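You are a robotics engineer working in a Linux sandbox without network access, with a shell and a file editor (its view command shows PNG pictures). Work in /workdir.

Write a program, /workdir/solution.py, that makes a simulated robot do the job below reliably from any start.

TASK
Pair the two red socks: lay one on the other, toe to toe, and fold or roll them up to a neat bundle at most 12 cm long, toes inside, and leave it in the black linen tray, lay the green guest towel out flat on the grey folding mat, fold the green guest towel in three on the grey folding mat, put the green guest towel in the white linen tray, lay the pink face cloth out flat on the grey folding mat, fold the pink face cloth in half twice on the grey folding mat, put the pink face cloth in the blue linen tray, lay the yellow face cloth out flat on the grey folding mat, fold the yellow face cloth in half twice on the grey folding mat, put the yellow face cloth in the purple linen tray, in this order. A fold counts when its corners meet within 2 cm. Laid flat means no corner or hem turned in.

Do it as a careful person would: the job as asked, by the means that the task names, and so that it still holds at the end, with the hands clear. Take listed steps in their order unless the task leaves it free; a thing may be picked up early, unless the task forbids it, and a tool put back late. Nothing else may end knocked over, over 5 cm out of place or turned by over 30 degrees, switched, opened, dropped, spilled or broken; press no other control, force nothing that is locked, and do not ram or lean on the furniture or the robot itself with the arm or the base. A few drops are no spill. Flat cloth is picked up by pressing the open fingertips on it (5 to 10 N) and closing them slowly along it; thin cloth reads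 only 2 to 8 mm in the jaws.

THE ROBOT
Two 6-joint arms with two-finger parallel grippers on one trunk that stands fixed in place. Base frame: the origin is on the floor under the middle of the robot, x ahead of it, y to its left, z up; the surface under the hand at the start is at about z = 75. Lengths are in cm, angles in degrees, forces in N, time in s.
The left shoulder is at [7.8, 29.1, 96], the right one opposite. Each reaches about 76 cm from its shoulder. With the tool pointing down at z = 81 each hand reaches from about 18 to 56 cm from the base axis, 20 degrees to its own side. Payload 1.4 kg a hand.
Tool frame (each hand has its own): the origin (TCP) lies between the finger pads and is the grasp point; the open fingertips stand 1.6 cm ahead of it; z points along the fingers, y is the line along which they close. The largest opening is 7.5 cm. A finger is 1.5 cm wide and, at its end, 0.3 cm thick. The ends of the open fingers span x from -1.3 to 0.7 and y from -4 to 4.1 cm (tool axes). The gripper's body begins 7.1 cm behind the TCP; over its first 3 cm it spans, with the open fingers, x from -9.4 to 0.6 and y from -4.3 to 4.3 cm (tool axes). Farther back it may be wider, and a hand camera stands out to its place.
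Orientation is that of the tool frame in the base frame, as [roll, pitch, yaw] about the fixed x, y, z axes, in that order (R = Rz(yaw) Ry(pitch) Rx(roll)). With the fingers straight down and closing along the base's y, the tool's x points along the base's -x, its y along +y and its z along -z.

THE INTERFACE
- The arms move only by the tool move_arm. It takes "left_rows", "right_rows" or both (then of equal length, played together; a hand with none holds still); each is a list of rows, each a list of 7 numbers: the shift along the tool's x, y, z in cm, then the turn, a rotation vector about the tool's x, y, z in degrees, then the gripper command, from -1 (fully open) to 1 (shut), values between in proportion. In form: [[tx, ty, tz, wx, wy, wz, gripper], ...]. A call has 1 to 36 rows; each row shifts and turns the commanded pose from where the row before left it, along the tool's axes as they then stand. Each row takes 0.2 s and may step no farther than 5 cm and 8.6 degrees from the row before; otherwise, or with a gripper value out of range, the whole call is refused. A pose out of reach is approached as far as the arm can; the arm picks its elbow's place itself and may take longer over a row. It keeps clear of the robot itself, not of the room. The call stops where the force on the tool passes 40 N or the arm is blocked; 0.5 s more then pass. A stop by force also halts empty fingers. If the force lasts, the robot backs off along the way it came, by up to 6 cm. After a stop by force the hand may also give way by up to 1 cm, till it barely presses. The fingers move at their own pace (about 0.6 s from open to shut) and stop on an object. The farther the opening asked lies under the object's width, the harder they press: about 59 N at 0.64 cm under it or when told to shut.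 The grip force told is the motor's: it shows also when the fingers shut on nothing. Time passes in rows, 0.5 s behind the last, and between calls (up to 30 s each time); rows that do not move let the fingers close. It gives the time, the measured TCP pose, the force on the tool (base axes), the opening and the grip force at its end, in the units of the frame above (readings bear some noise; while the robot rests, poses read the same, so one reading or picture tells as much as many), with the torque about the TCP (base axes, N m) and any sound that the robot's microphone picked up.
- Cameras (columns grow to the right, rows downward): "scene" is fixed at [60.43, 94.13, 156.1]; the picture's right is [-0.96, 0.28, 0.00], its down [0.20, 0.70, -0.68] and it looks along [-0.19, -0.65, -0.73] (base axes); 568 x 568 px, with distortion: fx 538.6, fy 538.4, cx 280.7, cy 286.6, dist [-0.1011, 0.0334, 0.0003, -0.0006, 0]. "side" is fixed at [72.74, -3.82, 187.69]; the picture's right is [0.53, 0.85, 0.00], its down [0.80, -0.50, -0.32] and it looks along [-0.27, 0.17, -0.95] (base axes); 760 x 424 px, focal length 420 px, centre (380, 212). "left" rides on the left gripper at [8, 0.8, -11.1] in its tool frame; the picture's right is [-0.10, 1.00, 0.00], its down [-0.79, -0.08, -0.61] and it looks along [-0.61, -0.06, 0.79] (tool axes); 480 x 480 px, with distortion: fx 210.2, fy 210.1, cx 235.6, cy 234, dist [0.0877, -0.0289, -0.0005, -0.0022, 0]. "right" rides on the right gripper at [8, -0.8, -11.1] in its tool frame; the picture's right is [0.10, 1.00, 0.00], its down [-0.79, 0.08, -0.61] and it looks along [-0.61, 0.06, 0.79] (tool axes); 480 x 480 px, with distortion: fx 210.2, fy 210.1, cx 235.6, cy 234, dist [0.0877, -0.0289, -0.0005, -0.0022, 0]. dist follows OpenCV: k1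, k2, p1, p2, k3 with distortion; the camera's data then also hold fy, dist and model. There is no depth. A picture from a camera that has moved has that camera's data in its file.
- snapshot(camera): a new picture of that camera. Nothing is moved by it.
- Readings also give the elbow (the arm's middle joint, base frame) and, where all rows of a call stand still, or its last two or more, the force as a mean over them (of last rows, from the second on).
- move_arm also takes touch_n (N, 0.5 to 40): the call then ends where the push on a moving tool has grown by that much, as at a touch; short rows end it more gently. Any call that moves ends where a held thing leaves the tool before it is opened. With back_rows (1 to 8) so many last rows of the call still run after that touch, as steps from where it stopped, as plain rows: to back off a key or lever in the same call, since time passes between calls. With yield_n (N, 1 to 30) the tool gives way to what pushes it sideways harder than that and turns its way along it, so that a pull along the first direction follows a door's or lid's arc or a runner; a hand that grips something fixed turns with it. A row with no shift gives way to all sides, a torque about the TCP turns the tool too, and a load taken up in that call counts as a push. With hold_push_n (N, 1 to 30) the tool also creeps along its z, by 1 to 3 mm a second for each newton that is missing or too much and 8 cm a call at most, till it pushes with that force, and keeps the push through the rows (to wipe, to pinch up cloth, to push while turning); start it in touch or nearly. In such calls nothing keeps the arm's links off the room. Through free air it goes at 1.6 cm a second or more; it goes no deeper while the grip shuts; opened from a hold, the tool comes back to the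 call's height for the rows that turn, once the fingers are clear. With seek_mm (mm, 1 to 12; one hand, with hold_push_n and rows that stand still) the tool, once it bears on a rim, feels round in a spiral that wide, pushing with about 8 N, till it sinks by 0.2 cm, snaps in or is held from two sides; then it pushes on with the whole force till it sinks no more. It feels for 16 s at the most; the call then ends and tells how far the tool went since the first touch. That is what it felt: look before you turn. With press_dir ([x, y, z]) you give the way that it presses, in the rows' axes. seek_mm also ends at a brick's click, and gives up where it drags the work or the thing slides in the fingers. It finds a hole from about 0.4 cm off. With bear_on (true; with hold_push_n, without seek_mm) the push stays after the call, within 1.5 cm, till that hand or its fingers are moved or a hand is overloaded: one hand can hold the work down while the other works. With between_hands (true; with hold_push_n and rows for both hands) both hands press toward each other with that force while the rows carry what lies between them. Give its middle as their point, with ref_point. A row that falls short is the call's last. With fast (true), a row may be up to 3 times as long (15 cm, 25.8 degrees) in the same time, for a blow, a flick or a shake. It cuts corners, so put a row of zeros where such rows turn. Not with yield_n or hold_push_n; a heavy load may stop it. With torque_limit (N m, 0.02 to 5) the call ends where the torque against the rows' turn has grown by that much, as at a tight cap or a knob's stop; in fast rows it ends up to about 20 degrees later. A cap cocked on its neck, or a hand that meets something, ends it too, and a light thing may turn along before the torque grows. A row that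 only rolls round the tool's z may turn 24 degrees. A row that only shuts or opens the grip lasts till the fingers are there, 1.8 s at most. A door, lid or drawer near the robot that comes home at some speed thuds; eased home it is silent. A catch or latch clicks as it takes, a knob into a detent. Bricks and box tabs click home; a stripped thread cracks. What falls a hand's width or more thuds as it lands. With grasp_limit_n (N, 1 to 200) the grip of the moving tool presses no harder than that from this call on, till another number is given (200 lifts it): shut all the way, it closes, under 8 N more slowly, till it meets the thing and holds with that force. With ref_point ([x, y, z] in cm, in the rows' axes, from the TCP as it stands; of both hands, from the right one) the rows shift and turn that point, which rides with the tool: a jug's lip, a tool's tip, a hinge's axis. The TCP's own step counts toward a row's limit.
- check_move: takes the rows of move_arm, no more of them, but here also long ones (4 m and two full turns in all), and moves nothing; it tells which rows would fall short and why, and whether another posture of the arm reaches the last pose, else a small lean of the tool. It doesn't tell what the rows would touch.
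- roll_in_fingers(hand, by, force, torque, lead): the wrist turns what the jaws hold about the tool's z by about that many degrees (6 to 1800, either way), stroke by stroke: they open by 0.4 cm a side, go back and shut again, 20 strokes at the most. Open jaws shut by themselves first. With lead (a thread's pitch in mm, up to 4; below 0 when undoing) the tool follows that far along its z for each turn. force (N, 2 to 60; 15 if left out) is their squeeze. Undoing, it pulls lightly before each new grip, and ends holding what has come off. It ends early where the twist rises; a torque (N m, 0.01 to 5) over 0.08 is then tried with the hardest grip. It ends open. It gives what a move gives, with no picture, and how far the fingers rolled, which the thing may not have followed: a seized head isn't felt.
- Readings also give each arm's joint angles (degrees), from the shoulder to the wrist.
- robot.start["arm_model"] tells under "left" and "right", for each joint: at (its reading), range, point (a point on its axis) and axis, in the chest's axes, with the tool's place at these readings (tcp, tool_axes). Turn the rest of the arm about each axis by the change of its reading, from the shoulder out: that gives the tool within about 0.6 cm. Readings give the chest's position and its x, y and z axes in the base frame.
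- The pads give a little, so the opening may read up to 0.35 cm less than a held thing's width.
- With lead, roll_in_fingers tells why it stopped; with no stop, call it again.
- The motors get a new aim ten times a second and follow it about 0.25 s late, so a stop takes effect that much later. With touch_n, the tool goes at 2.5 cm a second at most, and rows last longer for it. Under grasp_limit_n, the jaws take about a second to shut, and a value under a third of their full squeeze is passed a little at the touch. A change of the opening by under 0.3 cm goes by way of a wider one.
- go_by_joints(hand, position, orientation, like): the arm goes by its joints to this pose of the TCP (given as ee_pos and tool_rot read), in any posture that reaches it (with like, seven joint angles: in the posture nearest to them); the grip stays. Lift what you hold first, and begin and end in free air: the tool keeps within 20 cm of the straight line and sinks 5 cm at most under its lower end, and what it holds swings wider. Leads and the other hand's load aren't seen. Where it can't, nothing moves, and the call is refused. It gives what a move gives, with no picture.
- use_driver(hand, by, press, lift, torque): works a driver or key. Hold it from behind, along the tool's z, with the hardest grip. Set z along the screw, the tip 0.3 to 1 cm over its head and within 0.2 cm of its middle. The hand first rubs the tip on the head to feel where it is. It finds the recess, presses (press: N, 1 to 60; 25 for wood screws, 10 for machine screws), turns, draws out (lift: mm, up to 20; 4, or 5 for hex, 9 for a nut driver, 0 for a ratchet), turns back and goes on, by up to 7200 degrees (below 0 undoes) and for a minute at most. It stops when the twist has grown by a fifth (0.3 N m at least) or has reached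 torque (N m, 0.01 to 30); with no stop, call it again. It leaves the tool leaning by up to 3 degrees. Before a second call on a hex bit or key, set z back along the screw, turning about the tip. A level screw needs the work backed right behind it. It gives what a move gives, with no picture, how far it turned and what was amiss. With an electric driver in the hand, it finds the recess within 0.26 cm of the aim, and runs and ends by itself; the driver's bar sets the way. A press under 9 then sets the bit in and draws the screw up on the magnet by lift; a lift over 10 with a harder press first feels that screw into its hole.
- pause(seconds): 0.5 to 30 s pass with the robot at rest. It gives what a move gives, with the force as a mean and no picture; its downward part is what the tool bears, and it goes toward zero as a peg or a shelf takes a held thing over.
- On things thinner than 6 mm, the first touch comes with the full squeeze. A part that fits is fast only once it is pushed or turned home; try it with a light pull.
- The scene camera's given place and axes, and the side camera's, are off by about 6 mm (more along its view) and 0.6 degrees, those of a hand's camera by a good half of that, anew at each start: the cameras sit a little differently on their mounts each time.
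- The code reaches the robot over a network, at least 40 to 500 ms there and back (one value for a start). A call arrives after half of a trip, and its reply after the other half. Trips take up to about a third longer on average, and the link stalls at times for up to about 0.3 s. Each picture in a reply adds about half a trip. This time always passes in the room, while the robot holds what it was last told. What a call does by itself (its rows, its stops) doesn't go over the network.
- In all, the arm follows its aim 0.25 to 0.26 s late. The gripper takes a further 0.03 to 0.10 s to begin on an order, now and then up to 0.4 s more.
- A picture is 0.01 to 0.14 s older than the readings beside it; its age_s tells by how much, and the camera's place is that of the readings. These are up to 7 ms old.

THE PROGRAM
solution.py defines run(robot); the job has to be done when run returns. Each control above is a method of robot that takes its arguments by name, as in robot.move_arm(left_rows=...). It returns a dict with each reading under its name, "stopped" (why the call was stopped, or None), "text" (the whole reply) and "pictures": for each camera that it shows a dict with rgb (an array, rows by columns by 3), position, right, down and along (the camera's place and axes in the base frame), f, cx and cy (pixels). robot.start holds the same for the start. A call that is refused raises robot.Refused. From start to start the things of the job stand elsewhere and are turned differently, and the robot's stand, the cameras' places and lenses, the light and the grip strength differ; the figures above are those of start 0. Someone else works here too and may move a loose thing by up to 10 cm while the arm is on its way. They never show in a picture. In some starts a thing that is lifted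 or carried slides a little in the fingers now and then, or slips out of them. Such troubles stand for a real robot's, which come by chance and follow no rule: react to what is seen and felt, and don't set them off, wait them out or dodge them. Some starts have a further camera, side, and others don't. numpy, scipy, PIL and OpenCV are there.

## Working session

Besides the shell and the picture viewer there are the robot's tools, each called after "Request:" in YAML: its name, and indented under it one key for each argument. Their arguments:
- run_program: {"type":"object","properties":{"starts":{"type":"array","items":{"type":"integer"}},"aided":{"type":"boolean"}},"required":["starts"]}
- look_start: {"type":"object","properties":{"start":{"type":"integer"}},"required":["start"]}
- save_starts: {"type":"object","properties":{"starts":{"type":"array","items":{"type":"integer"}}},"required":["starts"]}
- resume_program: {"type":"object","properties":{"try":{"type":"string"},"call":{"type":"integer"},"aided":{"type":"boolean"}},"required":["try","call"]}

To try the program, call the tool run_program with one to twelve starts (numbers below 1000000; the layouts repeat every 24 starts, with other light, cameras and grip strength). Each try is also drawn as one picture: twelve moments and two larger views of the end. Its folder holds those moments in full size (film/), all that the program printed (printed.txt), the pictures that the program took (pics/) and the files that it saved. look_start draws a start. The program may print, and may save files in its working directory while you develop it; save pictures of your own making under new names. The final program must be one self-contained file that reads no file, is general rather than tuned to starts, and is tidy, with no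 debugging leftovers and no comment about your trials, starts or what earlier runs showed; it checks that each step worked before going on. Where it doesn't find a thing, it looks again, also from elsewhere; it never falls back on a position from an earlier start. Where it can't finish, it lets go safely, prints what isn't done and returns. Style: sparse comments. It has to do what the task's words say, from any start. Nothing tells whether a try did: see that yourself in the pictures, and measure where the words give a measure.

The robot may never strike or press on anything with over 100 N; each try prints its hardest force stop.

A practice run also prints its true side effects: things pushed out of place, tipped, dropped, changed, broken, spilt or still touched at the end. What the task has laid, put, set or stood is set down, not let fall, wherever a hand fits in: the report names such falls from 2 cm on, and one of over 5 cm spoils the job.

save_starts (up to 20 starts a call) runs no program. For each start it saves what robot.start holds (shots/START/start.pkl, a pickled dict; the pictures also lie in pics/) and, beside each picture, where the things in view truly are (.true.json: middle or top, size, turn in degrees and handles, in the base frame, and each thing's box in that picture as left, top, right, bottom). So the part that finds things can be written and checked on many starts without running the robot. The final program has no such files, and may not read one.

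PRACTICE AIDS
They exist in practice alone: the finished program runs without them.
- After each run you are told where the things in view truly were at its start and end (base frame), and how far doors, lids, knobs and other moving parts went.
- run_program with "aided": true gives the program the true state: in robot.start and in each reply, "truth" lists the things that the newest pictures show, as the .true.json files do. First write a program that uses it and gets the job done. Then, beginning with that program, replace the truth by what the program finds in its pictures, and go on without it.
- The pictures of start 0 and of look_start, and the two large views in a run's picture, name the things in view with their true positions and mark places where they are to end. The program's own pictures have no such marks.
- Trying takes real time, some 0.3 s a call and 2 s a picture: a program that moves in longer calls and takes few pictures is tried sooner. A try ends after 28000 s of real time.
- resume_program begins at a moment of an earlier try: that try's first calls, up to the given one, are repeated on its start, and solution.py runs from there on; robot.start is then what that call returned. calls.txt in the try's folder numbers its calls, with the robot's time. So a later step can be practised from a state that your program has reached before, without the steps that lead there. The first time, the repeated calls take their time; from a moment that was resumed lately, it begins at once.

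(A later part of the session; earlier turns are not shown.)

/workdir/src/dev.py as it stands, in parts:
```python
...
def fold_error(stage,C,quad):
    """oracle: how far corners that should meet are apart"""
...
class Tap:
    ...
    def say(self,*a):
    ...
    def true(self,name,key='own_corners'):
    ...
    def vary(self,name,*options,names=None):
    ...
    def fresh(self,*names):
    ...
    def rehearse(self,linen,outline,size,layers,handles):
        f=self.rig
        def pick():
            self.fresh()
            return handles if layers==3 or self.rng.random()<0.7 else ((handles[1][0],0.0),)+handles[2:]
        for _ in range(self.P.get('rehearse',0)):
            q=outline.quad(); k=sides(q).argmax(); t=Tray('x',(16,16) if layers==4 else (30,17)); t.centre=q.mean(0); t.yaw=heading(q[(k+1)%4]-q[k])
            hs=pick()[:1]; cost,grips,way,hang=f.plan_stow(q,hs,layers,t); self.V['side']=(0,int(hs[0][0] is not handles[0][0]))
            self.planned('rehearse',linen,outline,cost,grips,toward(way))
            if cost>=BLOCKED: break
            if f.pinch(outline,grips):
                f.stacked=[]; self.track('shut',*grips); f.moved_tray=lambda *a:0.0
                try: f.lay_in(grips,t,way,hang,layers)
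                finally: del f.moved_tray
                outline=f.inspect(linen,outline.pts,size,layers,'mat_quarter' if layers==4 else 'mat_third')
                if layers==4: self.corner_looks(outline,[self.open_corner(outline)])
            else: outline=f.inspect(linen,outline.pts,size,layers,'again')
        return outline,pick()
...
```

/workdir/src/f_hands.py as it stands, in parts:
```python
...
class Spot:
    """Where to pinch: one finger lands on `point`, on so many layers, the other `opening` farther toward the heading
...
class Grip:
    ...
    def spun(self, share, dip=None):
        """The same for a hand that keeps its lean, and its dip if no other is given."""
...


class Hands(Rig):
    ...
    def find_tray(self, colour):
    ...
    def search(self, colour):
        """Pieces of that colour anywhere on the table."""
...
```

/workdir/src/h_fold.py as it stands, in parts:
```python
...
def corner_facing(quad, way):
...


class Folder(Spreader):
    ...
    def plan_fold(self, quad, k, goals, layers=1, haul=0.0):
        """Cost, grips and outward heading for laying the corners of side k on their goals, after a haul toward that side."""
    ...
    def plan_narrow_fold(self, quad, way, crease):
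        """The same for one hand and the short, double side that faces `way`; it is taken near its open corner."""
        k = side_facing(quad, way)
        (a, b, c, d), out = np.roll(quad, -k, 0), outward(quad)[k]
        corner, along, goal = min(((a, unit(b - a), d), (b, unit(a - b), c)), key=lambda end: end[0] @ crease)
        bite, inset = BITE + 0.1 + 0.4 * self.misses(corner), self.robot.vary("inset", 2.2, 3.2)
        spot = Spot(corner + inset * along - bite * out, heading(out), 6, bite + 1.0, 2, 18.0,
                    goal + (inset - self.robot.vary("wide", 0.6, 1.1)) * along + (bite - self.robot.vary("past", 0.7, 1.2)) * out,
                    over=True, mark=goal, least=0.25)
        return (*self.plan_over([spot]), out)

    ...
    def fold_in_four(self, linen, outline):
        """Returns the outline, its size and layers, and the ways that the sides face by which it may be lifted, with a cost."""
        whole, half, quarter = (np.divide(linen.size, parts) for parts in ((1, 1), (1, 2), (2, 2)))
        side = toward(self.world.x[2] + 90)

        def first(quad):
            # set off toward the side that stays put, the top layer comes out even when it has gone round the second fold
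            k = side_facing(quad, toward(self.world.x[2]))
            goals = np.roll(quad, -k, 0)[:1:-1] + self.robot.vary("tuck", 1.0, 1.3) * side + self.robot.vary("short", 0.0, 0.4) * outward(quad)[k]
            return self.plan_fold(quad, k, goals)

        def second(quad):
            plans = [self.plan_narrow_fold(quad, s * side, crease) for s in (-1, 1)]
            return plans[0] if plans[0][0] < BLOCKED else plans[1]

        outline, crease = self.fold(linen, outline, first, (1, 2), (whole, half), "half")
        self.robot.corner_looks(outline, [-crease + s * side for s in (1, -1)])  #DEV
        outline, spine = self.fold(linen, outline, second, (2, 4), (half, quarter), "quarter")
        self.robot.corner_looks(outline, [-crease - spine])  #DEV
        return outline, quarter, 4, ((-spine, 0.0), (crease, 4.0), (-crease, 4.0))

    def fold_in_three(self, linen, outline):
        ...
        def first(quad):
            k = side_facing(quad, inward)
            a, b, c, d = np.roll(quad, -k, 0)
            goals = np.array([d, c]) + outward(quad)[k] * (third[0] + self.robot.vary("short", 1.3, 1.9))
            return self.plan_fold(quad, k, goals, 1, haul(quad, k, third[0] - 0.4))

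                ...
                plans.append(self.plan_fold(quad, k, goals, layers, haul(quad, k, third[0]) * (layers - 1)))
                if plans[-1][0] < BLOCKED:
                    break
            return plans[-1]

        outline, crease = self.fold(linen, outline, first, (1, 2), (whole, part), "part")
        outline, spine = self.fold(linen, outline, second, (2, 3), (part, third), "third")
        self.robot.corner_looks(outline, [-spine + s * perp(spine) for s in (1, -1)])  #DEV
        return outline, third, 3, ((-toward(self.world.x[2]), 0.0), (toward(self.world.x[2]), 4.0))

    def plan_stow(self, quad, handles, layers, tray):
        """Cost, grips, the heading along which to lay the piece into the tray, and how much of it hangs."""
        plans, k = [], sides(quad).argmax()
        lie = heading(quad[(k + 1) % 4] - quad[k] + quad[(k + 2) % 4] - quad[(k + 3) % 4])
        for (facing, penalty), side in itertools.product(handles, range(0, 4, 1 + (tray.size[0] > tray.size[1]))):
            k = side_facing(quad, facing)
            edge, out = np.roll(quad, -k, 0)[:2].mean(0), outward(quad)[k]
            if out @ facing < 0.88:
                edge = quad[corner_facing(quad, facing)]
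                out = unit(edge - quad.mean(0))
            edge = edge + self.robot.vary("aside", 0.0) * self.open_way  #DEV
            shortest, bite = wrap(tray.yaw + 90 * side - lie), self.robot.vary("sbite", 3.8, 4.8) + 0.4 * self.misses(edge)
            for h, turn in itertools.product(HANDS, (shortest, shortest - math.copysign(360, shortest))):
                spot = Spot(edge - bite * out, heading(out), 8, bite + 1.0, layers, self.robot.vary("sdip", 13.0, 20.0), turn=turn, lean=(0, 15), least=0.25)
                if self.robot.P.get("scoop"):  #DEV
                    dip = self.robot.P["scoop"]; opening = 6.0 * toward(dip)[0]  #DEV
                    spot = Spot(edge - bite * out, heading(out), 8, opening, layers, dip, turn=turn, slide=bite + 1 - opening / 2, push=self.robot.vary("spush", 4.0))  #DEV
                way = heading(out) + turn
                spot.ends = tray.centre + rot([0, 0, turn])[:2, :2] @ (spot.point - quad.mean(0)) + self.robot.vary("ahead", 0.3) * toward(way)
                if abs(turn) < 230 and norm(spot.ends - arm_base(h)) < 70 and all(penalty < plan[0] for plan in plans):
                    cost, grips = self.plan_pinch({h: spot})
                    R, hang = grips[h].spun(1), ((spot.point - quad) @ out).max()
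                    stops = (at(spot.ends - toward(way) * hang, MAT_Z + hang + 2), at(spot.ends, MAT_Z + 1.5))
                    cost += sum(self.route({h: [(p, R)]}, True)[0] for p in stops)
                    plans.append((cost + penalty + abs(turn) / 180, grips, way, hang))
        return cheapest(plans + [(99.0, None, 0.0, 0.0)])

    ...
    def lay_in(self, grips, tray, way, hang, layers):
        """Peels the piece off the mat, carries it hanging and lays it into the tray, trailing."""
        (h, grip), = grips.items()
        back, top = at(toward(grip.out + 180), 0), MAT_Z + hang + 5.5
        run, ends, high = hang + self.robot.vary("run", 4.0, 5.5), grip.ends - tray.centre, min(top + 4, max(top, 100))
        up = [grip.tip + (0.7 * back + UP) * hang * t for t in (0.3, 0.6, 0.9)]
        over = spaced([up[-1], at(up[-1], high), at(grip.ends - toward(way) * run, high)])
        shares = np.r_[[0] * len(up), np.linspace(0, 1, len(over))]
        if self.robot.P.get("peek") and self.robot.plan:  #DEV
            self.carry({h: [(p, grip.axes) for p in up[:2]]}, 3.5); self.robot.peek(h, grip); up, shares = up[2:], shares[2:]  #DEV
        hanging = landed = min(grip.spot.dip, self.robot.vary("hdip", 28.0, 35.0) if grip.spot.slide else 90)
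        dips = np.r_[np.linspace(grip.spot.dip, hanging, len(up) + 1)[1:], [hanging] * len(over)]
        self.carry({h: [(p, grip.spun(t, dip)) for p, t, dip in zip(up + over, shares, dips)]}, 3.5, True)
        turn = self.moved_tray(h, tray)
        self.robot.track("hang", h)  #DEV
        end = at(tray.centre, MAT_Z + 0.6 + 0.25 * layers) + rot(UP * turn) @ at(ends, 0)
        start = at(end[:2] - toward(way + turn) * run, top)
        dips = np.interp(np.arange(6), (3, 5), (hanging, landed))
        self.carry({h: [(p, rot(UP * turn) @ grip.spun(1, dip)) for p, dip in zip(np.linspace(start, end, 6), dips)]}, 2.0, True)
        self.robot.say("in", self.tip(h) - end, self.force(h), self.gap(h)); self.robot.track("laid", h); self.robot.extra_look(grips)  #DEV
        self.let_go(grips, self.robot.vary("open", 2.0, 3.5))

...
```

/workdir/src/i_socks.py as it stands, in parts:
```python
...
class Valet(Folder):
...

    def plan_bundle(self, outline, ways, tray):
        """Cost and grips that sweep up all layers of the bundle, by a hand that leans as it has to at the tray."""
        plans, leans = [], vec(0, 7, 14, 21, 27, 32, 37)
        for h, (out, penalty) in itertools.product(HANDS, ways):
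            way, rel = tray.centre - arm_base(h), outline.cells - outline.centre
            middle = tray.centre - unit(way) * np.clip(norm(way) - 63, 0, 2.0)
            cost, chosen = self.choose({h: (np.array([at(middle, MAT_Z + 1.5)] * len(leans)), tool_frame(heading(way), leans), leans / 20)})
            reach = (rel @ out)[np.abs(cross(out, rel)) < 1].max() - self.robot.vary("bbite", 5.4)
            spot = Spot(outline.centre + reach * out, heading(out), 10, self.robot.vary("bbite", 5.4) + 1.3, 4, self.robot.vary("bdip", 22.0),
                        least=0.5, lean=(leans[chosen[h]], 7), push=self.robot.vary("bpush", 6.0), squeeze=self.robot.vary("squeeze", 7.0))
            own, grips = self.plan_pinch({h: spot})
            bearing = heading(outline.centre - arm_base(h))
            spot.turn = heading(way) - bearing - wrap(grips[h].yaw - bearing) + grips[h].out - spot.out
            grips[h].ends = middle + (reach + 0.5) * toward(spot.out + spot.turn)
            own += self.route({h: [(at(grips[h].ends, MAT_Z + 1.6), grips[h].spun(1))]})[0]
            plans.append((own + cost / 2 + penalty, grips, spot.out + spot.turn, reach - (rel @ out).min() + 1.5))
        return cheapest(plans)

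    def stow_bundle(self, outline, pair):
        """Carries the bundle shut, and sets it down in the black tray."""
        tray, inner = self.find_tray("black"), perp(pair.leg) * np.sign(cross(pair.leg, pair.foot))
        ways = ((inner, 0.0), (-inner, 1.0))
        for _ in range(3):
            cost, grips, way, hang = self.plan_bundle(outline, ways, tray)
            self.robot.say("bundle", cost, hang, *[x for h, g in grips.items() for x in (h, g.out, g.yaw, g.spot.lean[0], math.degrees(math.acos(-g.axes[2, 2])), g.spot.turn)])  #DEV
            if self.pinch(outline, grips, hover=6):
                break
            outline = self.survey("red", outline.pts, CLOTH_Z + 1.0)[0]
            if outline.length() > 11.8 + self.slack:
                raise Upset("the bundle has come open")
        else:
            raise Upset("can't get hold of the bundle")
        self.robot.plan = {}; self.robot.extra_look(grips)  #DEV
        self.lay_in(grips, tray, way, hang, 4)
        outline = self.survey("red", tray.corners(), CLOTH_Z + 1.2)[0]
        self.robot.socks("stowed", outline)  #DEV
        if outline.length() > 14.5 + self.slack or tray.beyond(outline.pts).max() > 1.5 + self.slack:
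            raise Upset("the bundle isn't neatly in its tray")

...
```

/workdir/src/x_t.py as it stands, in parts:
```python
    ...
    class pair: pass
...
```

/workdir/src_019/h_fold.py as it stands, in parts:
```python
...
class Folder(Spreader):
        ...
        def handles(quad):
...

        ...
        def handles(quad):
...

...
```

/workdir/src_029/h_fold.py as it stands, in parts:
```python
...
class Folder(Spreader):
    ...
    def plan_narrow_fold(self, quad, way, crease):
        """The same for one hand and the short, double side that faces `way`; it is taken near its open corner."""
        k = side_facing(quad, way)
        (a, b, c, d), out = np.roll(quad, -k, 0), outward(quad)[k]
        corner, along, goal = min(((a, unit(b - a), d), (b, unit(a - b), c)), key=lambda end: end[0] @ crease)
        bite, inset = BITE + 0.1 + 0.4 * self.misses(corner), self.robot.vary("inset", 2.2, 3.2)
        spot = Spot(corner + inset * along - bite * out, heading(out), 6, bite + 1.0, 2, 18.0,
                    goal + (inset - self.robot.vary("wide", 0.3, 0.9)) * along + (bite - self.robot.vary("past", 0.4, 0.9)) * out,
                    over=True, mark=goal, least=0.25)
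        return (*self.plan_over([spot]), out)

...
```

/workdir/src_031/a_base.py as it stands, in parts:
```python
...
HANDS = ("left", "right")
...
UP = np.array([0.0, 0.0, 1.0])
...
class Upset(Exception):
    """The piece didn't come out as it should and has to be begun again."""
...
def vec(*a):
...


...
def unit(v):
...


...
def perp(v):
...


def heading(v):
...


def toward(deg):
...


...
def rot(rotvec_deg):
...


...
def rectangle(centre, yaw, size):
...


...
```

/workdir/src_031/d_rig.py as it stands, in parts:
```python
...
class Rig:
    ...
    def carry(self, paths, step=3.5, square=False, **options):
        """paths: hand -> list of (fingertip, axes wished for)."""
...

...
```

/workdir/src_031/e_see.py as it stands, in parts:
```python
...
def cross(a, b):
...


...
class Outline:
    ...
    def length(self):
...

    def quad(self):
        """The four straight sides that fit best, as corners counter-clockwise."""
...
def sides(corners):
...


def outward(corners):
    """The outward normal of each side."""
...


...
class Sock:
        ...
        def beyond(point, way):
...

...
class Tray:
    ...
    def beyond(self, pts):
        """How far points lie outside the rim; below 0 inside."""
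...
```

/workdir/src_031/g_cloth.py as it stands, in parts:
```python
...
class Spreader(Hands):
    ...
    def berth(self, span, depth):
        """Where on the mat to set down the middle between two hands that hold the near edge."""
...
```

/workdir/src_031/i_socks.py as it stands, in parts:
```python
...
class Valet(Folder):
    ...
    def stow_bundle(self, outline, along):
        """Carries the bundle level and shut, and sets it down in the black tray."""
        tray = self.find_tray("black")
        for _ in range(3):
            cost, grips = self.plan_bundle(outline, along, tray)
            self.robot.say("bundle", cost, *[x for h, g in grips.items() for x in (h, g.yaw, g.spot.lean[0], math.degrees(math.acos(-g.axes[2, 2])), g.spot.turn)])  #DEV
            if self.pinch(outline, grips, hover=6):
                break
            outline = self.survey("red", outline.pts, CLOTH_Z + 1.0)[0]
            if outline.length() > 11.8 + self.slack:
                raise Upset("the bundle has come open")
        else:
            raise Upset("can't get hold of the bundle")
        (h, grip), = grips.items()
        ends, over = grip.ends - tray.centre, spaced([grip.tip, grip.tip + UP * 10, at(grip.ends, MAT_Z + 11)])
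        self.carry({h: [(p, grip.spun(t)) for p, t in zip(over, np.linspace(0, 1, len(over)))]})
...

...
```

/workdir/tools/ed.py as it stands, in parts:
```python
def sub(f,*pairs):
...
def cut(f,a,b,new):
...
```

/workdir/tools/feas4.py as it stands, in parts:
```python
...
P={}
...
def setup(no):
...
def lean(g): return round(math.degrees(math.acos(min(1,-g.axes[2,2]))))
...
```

View /workdir/view/a.png

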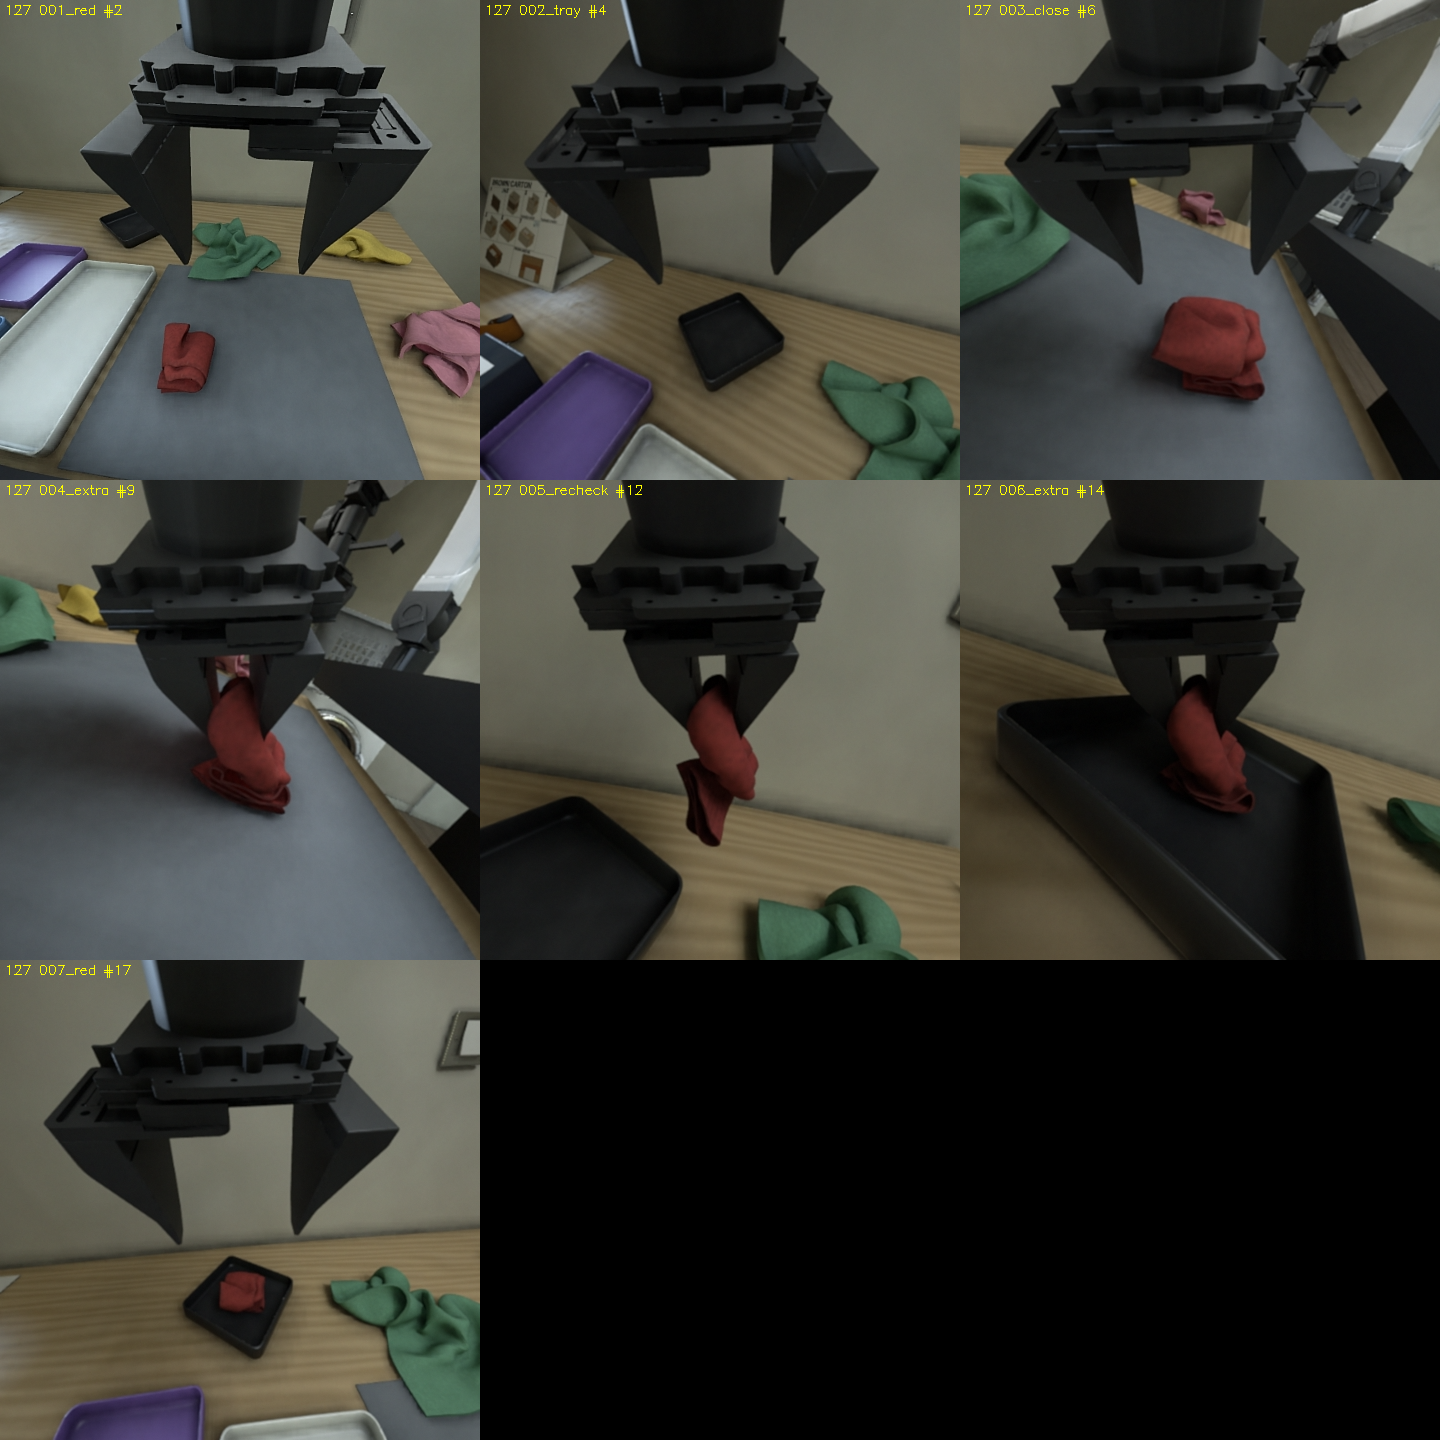

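```bash
cd /workdir; cat tools/ed.py; cat > /tmp/e1.py <<'E'
exec(open('/workdir/tools/ed.py').read())
sub('h_fold.py',
'''((-spine, 0.0), (crease, 4.0), (-crease, 4.0))''','''((spine, 0.0, True), (-spine, 5.0, False), (crease, 6.0, False))''',
'''((-toward(self.world.x[2]), 0.0), (toward(self.world.x[2]), 4.0))''','''((-toward(self.world.x[2]), 0.0, False), (toward(self.world.x[2]), 4.0, False), (spine, 9.0, True))''',
'''for (facing, penalty), side in''','''for (facing, penalty, closed), side in''',
'''            if out @ facing < 0.88:
                edge = quad[corner_facing(quad, facing)]
                out = unit(edge - quad.mean(0))
            edge = edge + self.robot.vary("aside", 0.0) * self.open_way  #DEV
''','',
'''                if self.robot.P.get("scoop"):  #DEV
                    dip = self.robot.P["scoop"]; opening = 6.0 * toward(dip)[0]  #DEV
                    spot = Spot(edge - bite * out, heading(out), 8, opening, layers, dip, turn=turn, slide=bite + 1 - opening / 2, push=self.robot.vary("spush", 4.0))  #DEV
''','''                if closed:
                    spot = Spot(spot.point, spot.out, 8, 4.6, layers, 40.0, turn=turn, lean=(0, 20), push=4.0, slide=bite - 1.3)
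''',
'''R, hang = grips[h].spun(1), (''','''R, hang = grips[h].spun(1, min(spot.dip, self.robot.vary("hdip", 26.0, 36.0))), (''',
'''        hanging = landed = min(grip.spot.dip, self.robot.vary("hdip", 28.0, 35.0) if grip.spot.slide else 90)
''','''        hanging = min(grip.spot.dip, self.robot.vary("hdip", 26.0, 36.0))
''',
'''        dips = np.interp(np.arange(6), (3, 5), (hanging, landed))
        self.carry({h: [(p, rot(UP * turn) @ grip.spun(1, dip)) for p, dip in zip(np.linspace(start, end, 6), dips)]}, 2.0, True)
''','''        self.carry({h: [(p, rot(UP * turn) @ grip.spun(1, hanging)) for p in np.linspace(start, end, 6)]}, 2.0, True)
''',
'''self.robot.vary("short", 0.0, 0.4) * outward(quad)[k]
            return self.plan_fold(quad, k, goals)''','''self.robot.vary("short", 0.3, 0.6) * outward(quad)[k]
            return self.plan_fold(quad, k, goals)''',
'''self.robot.vary("wide", 0.6, 1.1)''','''self.robot.vary("wide", 0.7, 1.1)''',
'''self.robot.vary("past", 0.7, 1.2)''','''self.robot.vary("past", 0.4, 0.9)''',
'''self.robot.vary("short", 1.3, 1.9))''','''self.robot.vary("short", 1.7, 2.2))''',
)
sub('i_socks.py',
'''    def plan_bundle(self, outline, ways, tray):
        """Cost and grips that sweep up all layers of the bundle, by a hand that leans as it has to at the tray."""
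        plans, leans = [], vec(0, 7, 14, 21, 27, 32, 37)
        for h, (out, penalty) in itertools.product(HANDS, ways):''',
'''    def plan_bundle(self, outline, pair, tray):
        """Cost and grips that sweep the bundle up from its side, by a hand that leans as it has to at the tray,
        and the heading on which to set it down: crease first, so that cuffs that hang are drawn under it."""
        plans, leans, inner = [], vec(0, 7, 14, 21, 27, 32, 37), perp(pair.leg) * np.sign(cross(pair.leg, pair.foot))
        for h, (out, penalty) in itertools.product(HANDS, ((inner, 0.0), (-inner, 1.0))):''',
'''grips, spot.out + spot.turn, reach - (rel @ out).min() + 1.5))''','''grips, heading(self.robot.vary("lead", 0.4, 1.2) * out - pair.leg) + spot.turn))''',
'''        tray, inner = self.find_tray("black"), perp(pair.leg) * np.sign(cross(pair.leg, pair.foot))
        ways = ((inner, 0.0), (-inner, 1.0))
''','''        tray = self.find_tray("black")
''',
'''cost, grips, way, hang = self.plan_bundle(outline, ways, tray)''','''cost, grips, way = self.plan_bundle(outline, pair, tray)''',
'''"bundle", cost, hang,''','''"bundle", cost, way,''',
'''self.lay_in(grips, tray, way, hang, 4)''','''self.lay_in(grips, tray, way, 5.5, 4)''',
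'''        if outline.length() > 14.5 + self.slack or tray.beyond(outline.pts).max() > 1.5 + self.slack:
            raise Upset("the bundle isn't neatly in its tray")''','''        if tray.beyond(outline.centre) > 0 or outline.length() > 17:
            raise Upset("the bundle isn't in its tray")''')
cut('dev.py','        def pick():','            q=outline.quad(); k=sides(q)','''        def pick():
            self.fresh()
            return handles if layers==4 or self.rng.random()<0.55 else ((handles[2][0],0.0,True),)+tuple((a,b+6,c) for a,b,c in handles[:2])
        err=fold_error('quarter' if layers==4 else 'third',self.true(linen.name),outline.quad())
        for _ in range(self.P.get('rehearse',0)*(err>2.25)):
''')
sub('dev.py',"self.V['side']=(0,int(hs[0][0] is not handles[0][0]))","self.V['scoop']=(0,int(hs[0][2]))")
E
python3 /tmp/e1.py; sed -n '/def rehearse/,/def socks/p' src/dev.py
cat > tools/feas5.py <<'E'
exec(open('/workdir/tools/feas4.py').read().split("if __name__")[0])
class O: pass
for no in (17,2,3,21,4,8,1,13,0,12,5,19):
    f,T=setup(no); b=f.berth(20.5,24.5); q=rectangle(b[:2]+(10.5,0),0,(24.5,24.5)); x0=q[:,0].min()
    qq=rectangle(vec(x0+6.2,b[1]+6.1),0,(13,13)); out=[]
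    for t in ('blue','purple'):
      for hd in (vec(0,-1),vec(0,1)):
        c,g,way,hang=f.plan_stow(qq,[(hd,0.0,True)],4,f.trays[t])
        out+=['%s %.1f'%(t[0],c)]+([(hh[0],lean(x),round(x.spot.turn)) for hh,x in g.items()] if g else [])
    b=f.berth(35.3,25.2); tq=rectangle(vec(b[0]+10.6,np.clip(0,f.world.x[1]-8,f.world.x[1]+8)),0,(25.2,14))
    for hd,s in ((vec(-1,0),False),(vec(0,1),True),(vec(0,-1),True)):
        c,g,way,hang=f.plan_stow(tq,[(hd,0.0,s)],3,f.trays['white']); out+=['W %.1f'%c]+([(hh[0],lean(x),round(x.spot.turn)) for hh,x in g.items()] if g else [])
    print(no,f.world.x[1],*out)
E
./mk.sh; cat tools/feas4.py | head -30; export OMP_NUM_THREADS=1; time python3 tools/feas5.py
```

```text
def sub(f,*pairs):
    s=open('/workdir/src/'+f).read()
    for a,b in zip(pairs[::2],pairs[1::2]):
        assert s.count(a)==1,(f,a,s.count(a)); s=s.replace(a,b)
    open('/workdir/src/'+f,'w').write(s)
def cut(f,a,b,new):
    s=open('/workdir/src/'+f).read(); i=s.index(a); j=s.index(b,i) if b else len(s); open('/workdir/src/'+f,'w').write(s[:i]+new+s[j:])
    def rehearse(self,linen,outline,size,layers,handles):
        f=self.rig
        def pick():
            self.fresh()
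            return handles if layers==4 or self.rng.random()<0.55 else ((handles[2][0],0.0,True),)+tuple((a,b+6,c) for a,b,c in handles[:2])
        err=fold_error('quarter' if layers==4 else 'third',self.true(linen.name),outline.quad())
        for _ in range(self.P.get('rehearse',0)*(err>2.25)):
            q=outline.quad(); k=sides(q).argmax(); t=Tray('x',(16,16) if layers==4 else (30,17)); t.centre=q.mean(0); t.yaw=heading(q[(k+1)%4]-q[k])
            hs=pick()[:1]; cost,grips,way,hang=f.plan_stow(q,hs,layers,t); self.V['scoop']=(0,int(hs[0][2]))
            self.planned('rehearse',linen,outline,cost,grips,toward(way))
            if cost>=BLOCKED: break
            if f.pinch(outline,grips):
                f.stacked=[]; self.track('shut',*grips); f.moved_tray=lambda *a:0.0
                try: f.lay_in(grips,t,way,hang,layers)
                finally: del f.moved_tray
                outline=f.inspect(linen,outline.pts,size,layers,'mat_quarter' if layers==4 else 'mat_third')
                if layers==4: self.corner_looks(outline,[self.open_corner(outline)])
            else: outline=f.inspect(linen,outline.pts,size,layers,'again')
        return outline,pick()
    def socks(self,stage,outline):
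import pickle,sys,json,numpy as np
G={}; exec(''.join(open(f'/workdir/src/{n}.py').read()+'\n' for n in 'a_base b_view c_world d_rig e_see f_hands g_cloth h_fold i_socks j_job'.split()),G); globals().update(G)
TN={'black':'linen sock','white':'linen towel','blue':'linen pink','purple':'linen yellow'}
P={}
class R:
    start=pickle.load(open('/workdir/shots/0/start.pkl','rb'))
    def vary(self,n,*a): return P.get(n,a[0])
    def __getattr__(s,n): return lambda *a,**k: None
def setup(no):
    f=Valet(R()); T={}
    for c in ('scene','left','right','side'):
        try: d=json.load(open(f'/workdir/shots/{no}/pics/000_{c}.true.json'))
        except Exception: continue
        for t in next(v for v in d.values() if isinstance(v,list)): T.setdefault(t['name'],t)
    f.world.x[:2]=T['grey folding mat']['top'][:2]
    for c,n in TN.items():
        f.trays[c].centre=np.array(T[n]['top'][:2]); f.trays[c].yaw=T[n]['yaw']+90
    return f,T
def lean(g): return round(math.degrees(math.acos(min(1,-g.axes[2,2]))))
if __name__=='__main__':
  for no in (17,2,3,21,4,8,1,13,0,12,5,19):
    f,T=setup(no); b=f.berth(20.5,24.5); q=rectangle(b[:2]+(10.5,0),0,(24.5,24.5))
    k=side_facing(q,vec(1,0)); c1,g1,cr=f.plan_fold(q,k,np.roll(q,-k,0)[:1:-1])
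    x0=q[:,0].min(); h=rectangle(vec(x0+6.2,b[1]),0,(12.4,24.5)); c2,g2,sp=f.plan_narrow_fold(h,vec(0,-1),cr)
    qq=rectangle(vec(x0+6.2,b[1]+6.1),0,(12.4,12.4)); corner=qq[corner_facing(qq,vec(-1,1))]
    out=[]
    for t in ('blue','purple'):
        c,g,way,hang=f.plan_stow(qq,[(corner,unit(corner-qq.mean(0)),5.0)],4,f.trays[t])
        out+=['%s %.1f'%(t,c)]+([(hh,lean(x),round(x.out),round(x.spot.turn)) for hh,x in g.items()] if g else [])
    print(no,f.world.x[1],'berth',np.round(b[:2]-f.world.x[:2],1),'f1 %.1f f2 %.1f'%(c1,c2),list(g2),*out)
17 -27.8 b 0.4 ('r', 40, 0) b 0.5 ('l', 40, 0) p 1.7 ('r', 40, -1) p 0.1 ('l', 40, -1) W 1.5 ('r', 13, 0) W 1.4 ('r', 44, 0) W 0.0 ('r', 40, 0)
2 -17.8 b 1.2 ('r', 40, 0) b 0.4 ('l', 40, 0) p 97.7 ('l', 44, 93) p 0.1 ('l', 40, 3) W 1.1 ('l', 13, 0) W 0.8 ('l', 42, 0) W 0.0 ('r', 40, 0)
3 -17.8 b 1.2 ('r', 40, 0) b 0.4 ('l', 40, 0) p 14.3 ('r', 40, 0) p 0.1 ('l', 40, 0) W 1.1 ('l', 13, 0) W 0.8 ('l', 42, 0) W 0.0 ('r', 40, 0)
21 -17.8 b 4.4 ('r', 40, 1) b 0.3 ('l', 40, 1) p 99.0 p 0.1 ('l', 40, 3) W 1.1 ('l', 13, 0) W 10.1 ('l', 40, 0) W 0.0 ('r', 40, 0)
4 -7.8 b 31.3 ('l', 44, 180) b 0.1 ('l', 40, 0) p 30.9 ('l', 44, 89) p 0.1 ('l', 40, -1) W 1.1 ('l', 13, 0) W 0.0 ('l', 40, 0) W 0.4 ('r', 40, 0)
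8 -7.8 b 31.3 ('l', 44, 180) b 0.1 ('l', 40, 0) p 30.9 ('l', 44, 90) p 0.1 ('l', 40, 0) W 1.1 ('l', 13, 0) W 0.0 ('l', 40, 0) W 0.4 ('r', 40, 0)
1 2.2 b 14.6 ('l', 44, 183) b 0.1 ('l', 40, 3) p 14.3 ('l', 44, 90) p 0.4 ('l', 40, 0) W 1.3 ('l', 13, 2) W 0.1 ('l', 40, 2) W 2.3 ('r', 40, 2)
13 2.2 b 13.3 ('l', 42, 181) b 0.0 ('l', 40, 1) p 13.3 ('l', 42, 89) p 0.4 ('l', 40, -1) W 1.1 ('l', 13, 0) W 0.0 ('l', 40, 0) W 3.2 ('r', 40, 0)
0 7.2 b 13.4 ('l', 42, 176) b 0.1 ('l', 40, -4) p 14.0 ('l', 42, 90) p 0.5 ('l', 40, 90) W 1.4 ('l', 13, 0) W 0.0 ('l', 40, 0) W 4.5 ('l', 52, 0)
12 12.2 b 0.8 ('l', 41, 0) b 0.1 ('l', 40, 0) p 0.8 ('l', 41, 0) p 0.5 ('l', 40, 90) W 1.8 ('l', 13, 180) W 0.0 ('l', 40, 0) W 2.5 ('l', 47, 0)
5 17.2 b 0.2 ('l', 41, -3) b 0.4 ('l', 40, -3) p 0.2 ('l', 41, 0) p 0.6 ('l', 40, 90) W 1.7 ('l', 13, 180) W 0.0 ('l', 40, 0) W 1.4 ('l', 44, 0)
19 17.2 b 0.2 ('l', 41, -1) b 0.3 ('l', 40, -1) p 0.2 ('l', 41, -1) p 0.5 ('l', 40, 89) W 1.7 ('l', 13, 179) W 0.0 ('l', 40, -1) W 2.0 ('l', 44, -1)
real	0m11.160s
user	0m10.381s
sys	0m0.490s
```

```bash
cd /workdir; cat > tools/feas5.py <<'E'
exec(open('/workdir/tools/feas4.py').read().split("if __name__")[0])
class O: pass
for no in (17,2,3,21,4,8,1,13,0,12,5,19):
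    f,T=setup(no); b=f.berth(20.5,24.5); q=rectangle(b[:2]+(10.5,0),0,(24.5,24.5)); x0=q[:,0].min(); out=[]
    h=rectangle(vec(x0+6.4,b[1]),0,(12.8,25.2))
    for s in (-1,1):
        c2,g2,sp=f.plan_narrow_fold(h,vec(0,s),vec(1,0)); out+=['f%+d %.1f'%(s,c2)]+[(hh[0],lean(x)) for hh,x in g2.items()]
    qq=rectangle(vec(x0+6.4,b[1]-6.1),0,(13,13))
    for t in ('blue','purple'):
      for hd in (vec(0,1),vec(1,0)):
        c,g,way,hang=f.plan_stow(qq,[(hd,0.0,True)],4,f.trays[t])
        out+=['%s %.1f'%(t[0],c)]+([(hh[0],lean(x),round(x.spot.turn)) for hh,x in g.items()] if g else [])
    print(no,f.world.x[1],np.round(b[:2],1),*out)
E
export OMP_NUM_THREADS=1; time python3 tools/feas5.py; cat /tmp/rel.py; python3 /tmp/rel.py 030 | tail -40
```

```text
17 -27.8 [ 26.8 -29.8] f-1 0.1 ('r', 18) f+1 0.1 ('r', 19) b 0.9 ('l', 41, 0) b 2.9 ('r', 44, -90) p 0.2 ('l', 41, -1) p 8.8 ('r', 44, -181)
2 -17.8 [ 26.8 -19.8] f-1 0.1 ('r', 19) f+1 0.2 ('r', 19) b 0.5 ('l', 40, 0) b 25.3 ('r', 44, 90) p 0.1 ('l', 40, 3) p 63.8 ('l', 55, 3)
3 -17.8 [ 26.8 -19.8] f-1 0.1 ('r', 19) f+1 0.2 ('r', 19) b 0.5 ('l', 40, 0) b 25.3 ('r', 44, 90) p 0.1 ('l', 40, 0) p 21.0 ('r', 49, -90)
21 -17.8 [ 26.8 -20.8] f-1 0.1 ('r', 19) f+1 0.2 ('r', 19) b 0.3 ('l', 40, 1) b 29.4 ('r', 47, -89) p 0.1 ('l', 40, 3) p 68.6 ('l', 55, 3)
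4 -7.8 [26.8 -9.8] f-1 0.1 ('r', 19) f+1 0.3 ('r', 18) b 0.1 ('l', 40, 0) b 5.6 ('l', 55, 90) p 0.1 ('l', 40, -1) p 5.0 ('l', 55, 89)
8 -7.8 [26.8 -9.8] f-1 0.1 ('r', 19) f+1 0.3 ('r', 18) b 0.1 ('l', 40, 0) b 5.6 ('l', 55, 90) p 0.1 ('l', 40, 0) p 5.0 ('l', 55, 90)
1 2.2 [26.8 -0.8] f-1 0.2 ('r', 19) f+1 0.2 ('l', 19) b 0.1 ('l', 40, 3) b 3.3 ('l', 49, 93) p 0.4 ('l', 40, 0) p 3.3 ('l', 49, 90)
13 2.2 [26.8  0. ] f-1 0.2 ('r', 19) f+1 0.2 ('l', 19) b 0.1 ('l', 40, 1) b 2.8 ('l', 47, 91) p 0.4 ('l', 40, -1) p 2.7 ('l', 47, 89)
0 7.2 [26.8  0. ] f-1 0.2 ('r', 19) f+1 0.2 ('l', 19) b 0.1 ('l', 40, -4) b 2.7 ('l', 47, 86) p 0.6 ('l', 40, 90) p 2.7 ('l', 47, 90)
12 12.2 [26.8  4.6] f-1 0.2 ('r', 19) f+1 0.2 ('l', 19) b 0.1 ('l', 40, 0) b 2.6 ('l', 47, 90) p 0.6 ('l', 40, 90) p 2.6 ('l', 47, 90)
5 17.2 [26.8  9.6] f-1 0.3 ('l', 18) f+1 0.1 ('l', 19) b 0.4 ('l', 40, -3) b 2.4 ('l', 44, -93) p 0.6 ('l', 40, 90) p 3.0 ('l', 47, 90)
19 17.2 [26.8  9.6] f-1 0.3 ('l', 18) f+1 0.1 ('l', 19) b 0.4 ('l', 40, -1) b 2.3 ('l', 44, -91) p 0.6 ('l', 40, 89) p 3.0 ('l', 47, 89)
import json,glob,sys,numpy as np
np.set_printoptions(precision=1,suppress=True,linewidth=240,floatmode='fixed',sign=' ')
for p in sys.argv[1:]:
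  for f in sorted(glob.glob('/workdir/runs/%s*/res.jsonl'%p)):
    print(f.split('/')[-2])
    for l in open(f):
        r=json.loads(l)
        if r['what']=='pinch': print('   gap',r['gap'])
        if r.get('C'):
            C=np.array(r['C'])[[2,3,0,1]]; print('   %12s'%r.get('tag',r['what']),(C[1]-C[0]),(C[2]-C[0]),(C[3]-C[0]),'' if r['what']=='track' else 'spread %.2f'%np.linalg.norm(C[:,None,:2]-C[:,:2],axis=-1).max())
   gap 0.68
          ended [ -1.0 -22.5   0.0] [ -3.9 -24.3  -0.3] [-3.2 -0.1 -1.2] spread 24.61
           half [ -3.1 -23.7   0.1] [ -2.0 -25.2  -1.0] [-1.1 -0.9 -1.6] spread 25.28
   gap 0.57
          ended [-1.5 -1.8  1.3] [ 0.2 -2.6  1.2] [-0.8 -0.8 -1.3] spread 2.61
        quarter [-1.3 -0.7  0.4] [-0.2 -2.0  0.8] [-0.7 -0.9 -1.0] spread 2.01
           slid [-1.5 -0.7  0.5] [-0.5 -2.0  1.0] [-0.8 -0.9 -0.8] 
   gap 1.09
           shut [-1.8 -0.7  0.6] [-1.2 -2.2  1.4] [-0.9 -0.5 -1.3] 
           hang [-1.6 -0.8  0.0] [-0.6 -1.5 -0.3] [ -4.6   0.8 -12.2] 
           laid [-1.8 -1.1 -0.3] [-1.0 -2.2  0.3] [-4.0 -8.7  0.4] 
         stowed [-1.9 -1.9  0.3] [-1.3 -3.0  0.9] [ -3.7 -10.2   3.3] spread 10.85
         stowed [-1.9 -1.9  0.3] [-1.3 -3.0  0.9] [ -3.7 -10.2   3.3] 
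   gap 1.53
           flat [ 0.2 -0.3 -1.5] [-0.7 -1.7 -0.4] [11.7  9.4 -1.1] spread 16.64
   gap 1.09
   gap 1.46
           flat [-1.0 -5.0 -0.7] [-1.8 -3.7 -0.1] [12.6 -5.1 -0.5] spread 14.47
   gap 0.45
   gap 0.57
           flat [ 6.6  9.0 -1.1] [-8.9  9.5 -1.1] [-10.7 -14.9  -0.4] spread 29.50
   gap 0.4
   gap 0.45
           flat [  0.5  24.8   0.0] [-13.0  24.3   0.0] [-15.6   0.2   0.2] spread 29.40
   gap 0.49
   gap 0.49
           flat [  0.3  23.5   0.4] [24.4 23.4 -0.6] [24.1 -1.4 -0.9] spread 34.44
   gap 0.54
   gap 0.55
          ended [  0.5  23.9   0.5] [  3.0  22.1   1.9] [ 2.5  1.7  0.4] spread 23.91
           half [  0.2  24.4   0.3] [-0.5 25.1  0.6] [-1.9  1.2  1.4] spread 25.10
   gap 0.51
          ended [-1.1  2.0 -1.8] [-1.8  2.7 -1.0] [-2.8  0.8  0.5] spread 3.24
        quarter [-0.7  1.1 -1.8] [-1.4  1.8 -1.4] [-1.6  1.8 -0.3] spread 2.41
   gap 0.59
   gap 1.49
           flat [ 6.4  0.3 -0.2] [-1.5 -0.9  1.4] [-0.6  1.1  0.8] spread 7.99
   gap 0.75
   gap 0.64
           flat [-11.1  -7.2  -0.2] [-9.1  9.3  0.0] [-4.7 10.2  1.2] spread 18.54
real	0m7.059s
user	0m6.630s
sys	0m0.261s
```

```bash
cd /workdir; cat > /tmp/e2.py <<'E'
exec(open('/workdir/tools/ed.py').read())
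sub('h_fold.py','side = toward(self.world.x[2] + 90)','side = toward(self.world.x[2] - 90)')
E
python3 /tmp/e2.py; cat > /tmp/seq.py <<'E'
import re,glob,sys
for f in sorted(glob.glob('/workdir/runs/%s*/say.txt'%sys.argv[1])):
    out=[];t0=0;cur=''
    for l in open(f):
        m=re.match(r'\[#\d+ (\d+)/(\d+)\] (\S+) ?(.*)',l)
        if not m: continue
        t,w,rest=int(m.group(1)),m.group(3),m.group(4)
        if w=='JOB': out.append('\n  '+rest[:5]+':'); t0=t
        elif w=='hold': out.append('2' if 'left' in rest and 'right' in rest else '1')
        elif w=='taut': out.append('(%d)'%float(rest.split()[0]))
        elif w=='PLAN':
            s=rest.split()[0]
            if s in('half','part'): out.append('[%ds]'%(t-t0))
        elif w=='NOTE':
            s=rest.split()[0]
            if s not in('flat',): 
                e=re.search(r'err (\S+)',rest).group(1); out.append(' %s%s'%(s[0] if s[:3]!='mat' else 'r',e[:3])); t0=t
        elif w=='UPSET': out.append(' U ')
        elif w in('FAILED','ABORT'): out.append(' '+w)
    print(f.split('/')[-2],''.join(out))
E
python3 /tmp/seq.py 031
```

```text
031_start120 
  socks:
  pink :2(17)2(19)[74s] h1.5 q3.3 U 2(10)2(10)2(8)2(10)12(18)2(20)[242s] h3.0 q4.8 U 2(7)2(28)2(19)2(20)12(21)[220s] h2.2 q10. U 2(9)212(20)2(21)[161s] h2.0 q3.1 U 12(15)2 ABORT
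031_start121 
  socks:
  socks: U  FAILED
  pink :2(17)2(18)2(13) U  FAILED
  yello: ABORT
031_start122 
  socks:
  green:12(37)2(34)[90s] p3.1 t2.9 s4.6
  green:12(30)2(43)2(34)[135s] p2.3 t7.1 U 2(22)122(24)12(23)2(30)2(24)2(35)[274s] p1.8 t8.7 U 2(23)2(26)2(28)2(30)2(34)[180s] p1.4 t3.0 ABORT
031_start123 
  socks:
  pink :12(31)2(17)[100s] h2.5 q4.7 U 22(12)2(11)2(25)2(20)[182s] h2.5 q5.1 U 2(26)2(19)2(19)[128s] h2.6 q4.8 U 2(6)2(10)2(19)2(20)[149s] h2.4 q5.1 U 2(11)2112(29)2(18)[196s] h2.1 q5.2 U 2 ABORT
031_start124 
  socks: U  U  FAILED
  socks: FAILED
  pink :111 ABORT
031_start125 
  socks:
  green:12(33)2(42)2(31)2(41)12(40)2(36)2(33)2(32)2(30)2(34)[344s] p1.6 t2.2 r2.9 r3.9 s4.9
  green:112(30)2(34)[115s] p1.7 t6.6 U 2(23)112(37)2(43)2(31)2(42)111 ABORT
031_start126 
  socks:
  socks: FAILED
  pink :22(17)[59s] h4.0 U 2(30)12(20) ABORT
031_start127 
  socks:
  pink :12(31)2(20)[140s] h2.2 q3.7 U 2(8)2(10)2(24)2(20)2(20)2(19)2(19)[248s] h2.9 q6.6 U 2(11)2(12)12(19)2(19)[164s] h1.4 q4.3 U 2(9)2(10)22(8)2(23)12(31)2(18) ABORT
031_start128 
  socks:
  green:12(31)2(37)2(34)2(43)12(33)2(34)2(35)[272s] p5.5 U 22(23)2(24)2(39)2(34)2(33)2(35)[228s] p2.3 t2.0 r2.9 r2.6 s1.8
  green:112(21)12(32)2(35)2(35)[183s] p1.2 t4.9 U 2(26)12(42) ABORT
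031_start130 
  socks:
  green:12(32)2(32)2(33)2(35)[139s] p2.5 t6.9 U 2(27)2(43)2(34)12(31)2(43)2(34)2(35)2(35)[267s] p1.9 t4.8 U 22(23)2(41)222(19)12(37)2(32)2(34)[269s] U 2(35)[314s] p1.6 t4.6 r3.3 r3.6 s3.6
  green:12(21)2(19) ABORT
031_start132 
  socks:
  socks: FAILED
  pink :12(8)2(17)2(19)[135s] h2.4 q5.0 U 2(9)2(9)2(19)2(20)[132s] h1.0 q24. U 2(20)2(18)2(19)2(19)[141s] h1.7 q25. U 2(18)2(19)[71s] h1.9 q25. U 2(19)2(18)2(23)2(24)122(21)2(21)[225s] h3.9 U 2(20)2(19)2(31)12 ABORT
031_start137 
  socks:
  pink :12(20)[65s] h3.8 U 2(20)2(25)2(22)2(18)[149s] h5.5 U 2(21)2(31)2(20)2(19)12(18)2(20)[238s] h1.9 q4.3 U 2(12)12(30)2(18)2(21)2(20)[209s] h3.1 U 2(20)[42s] h3.0 U 2(19)12(19)2(19)2(20)2(21)[213s] h3.3 U  FAILED
  yello: ABORT
```

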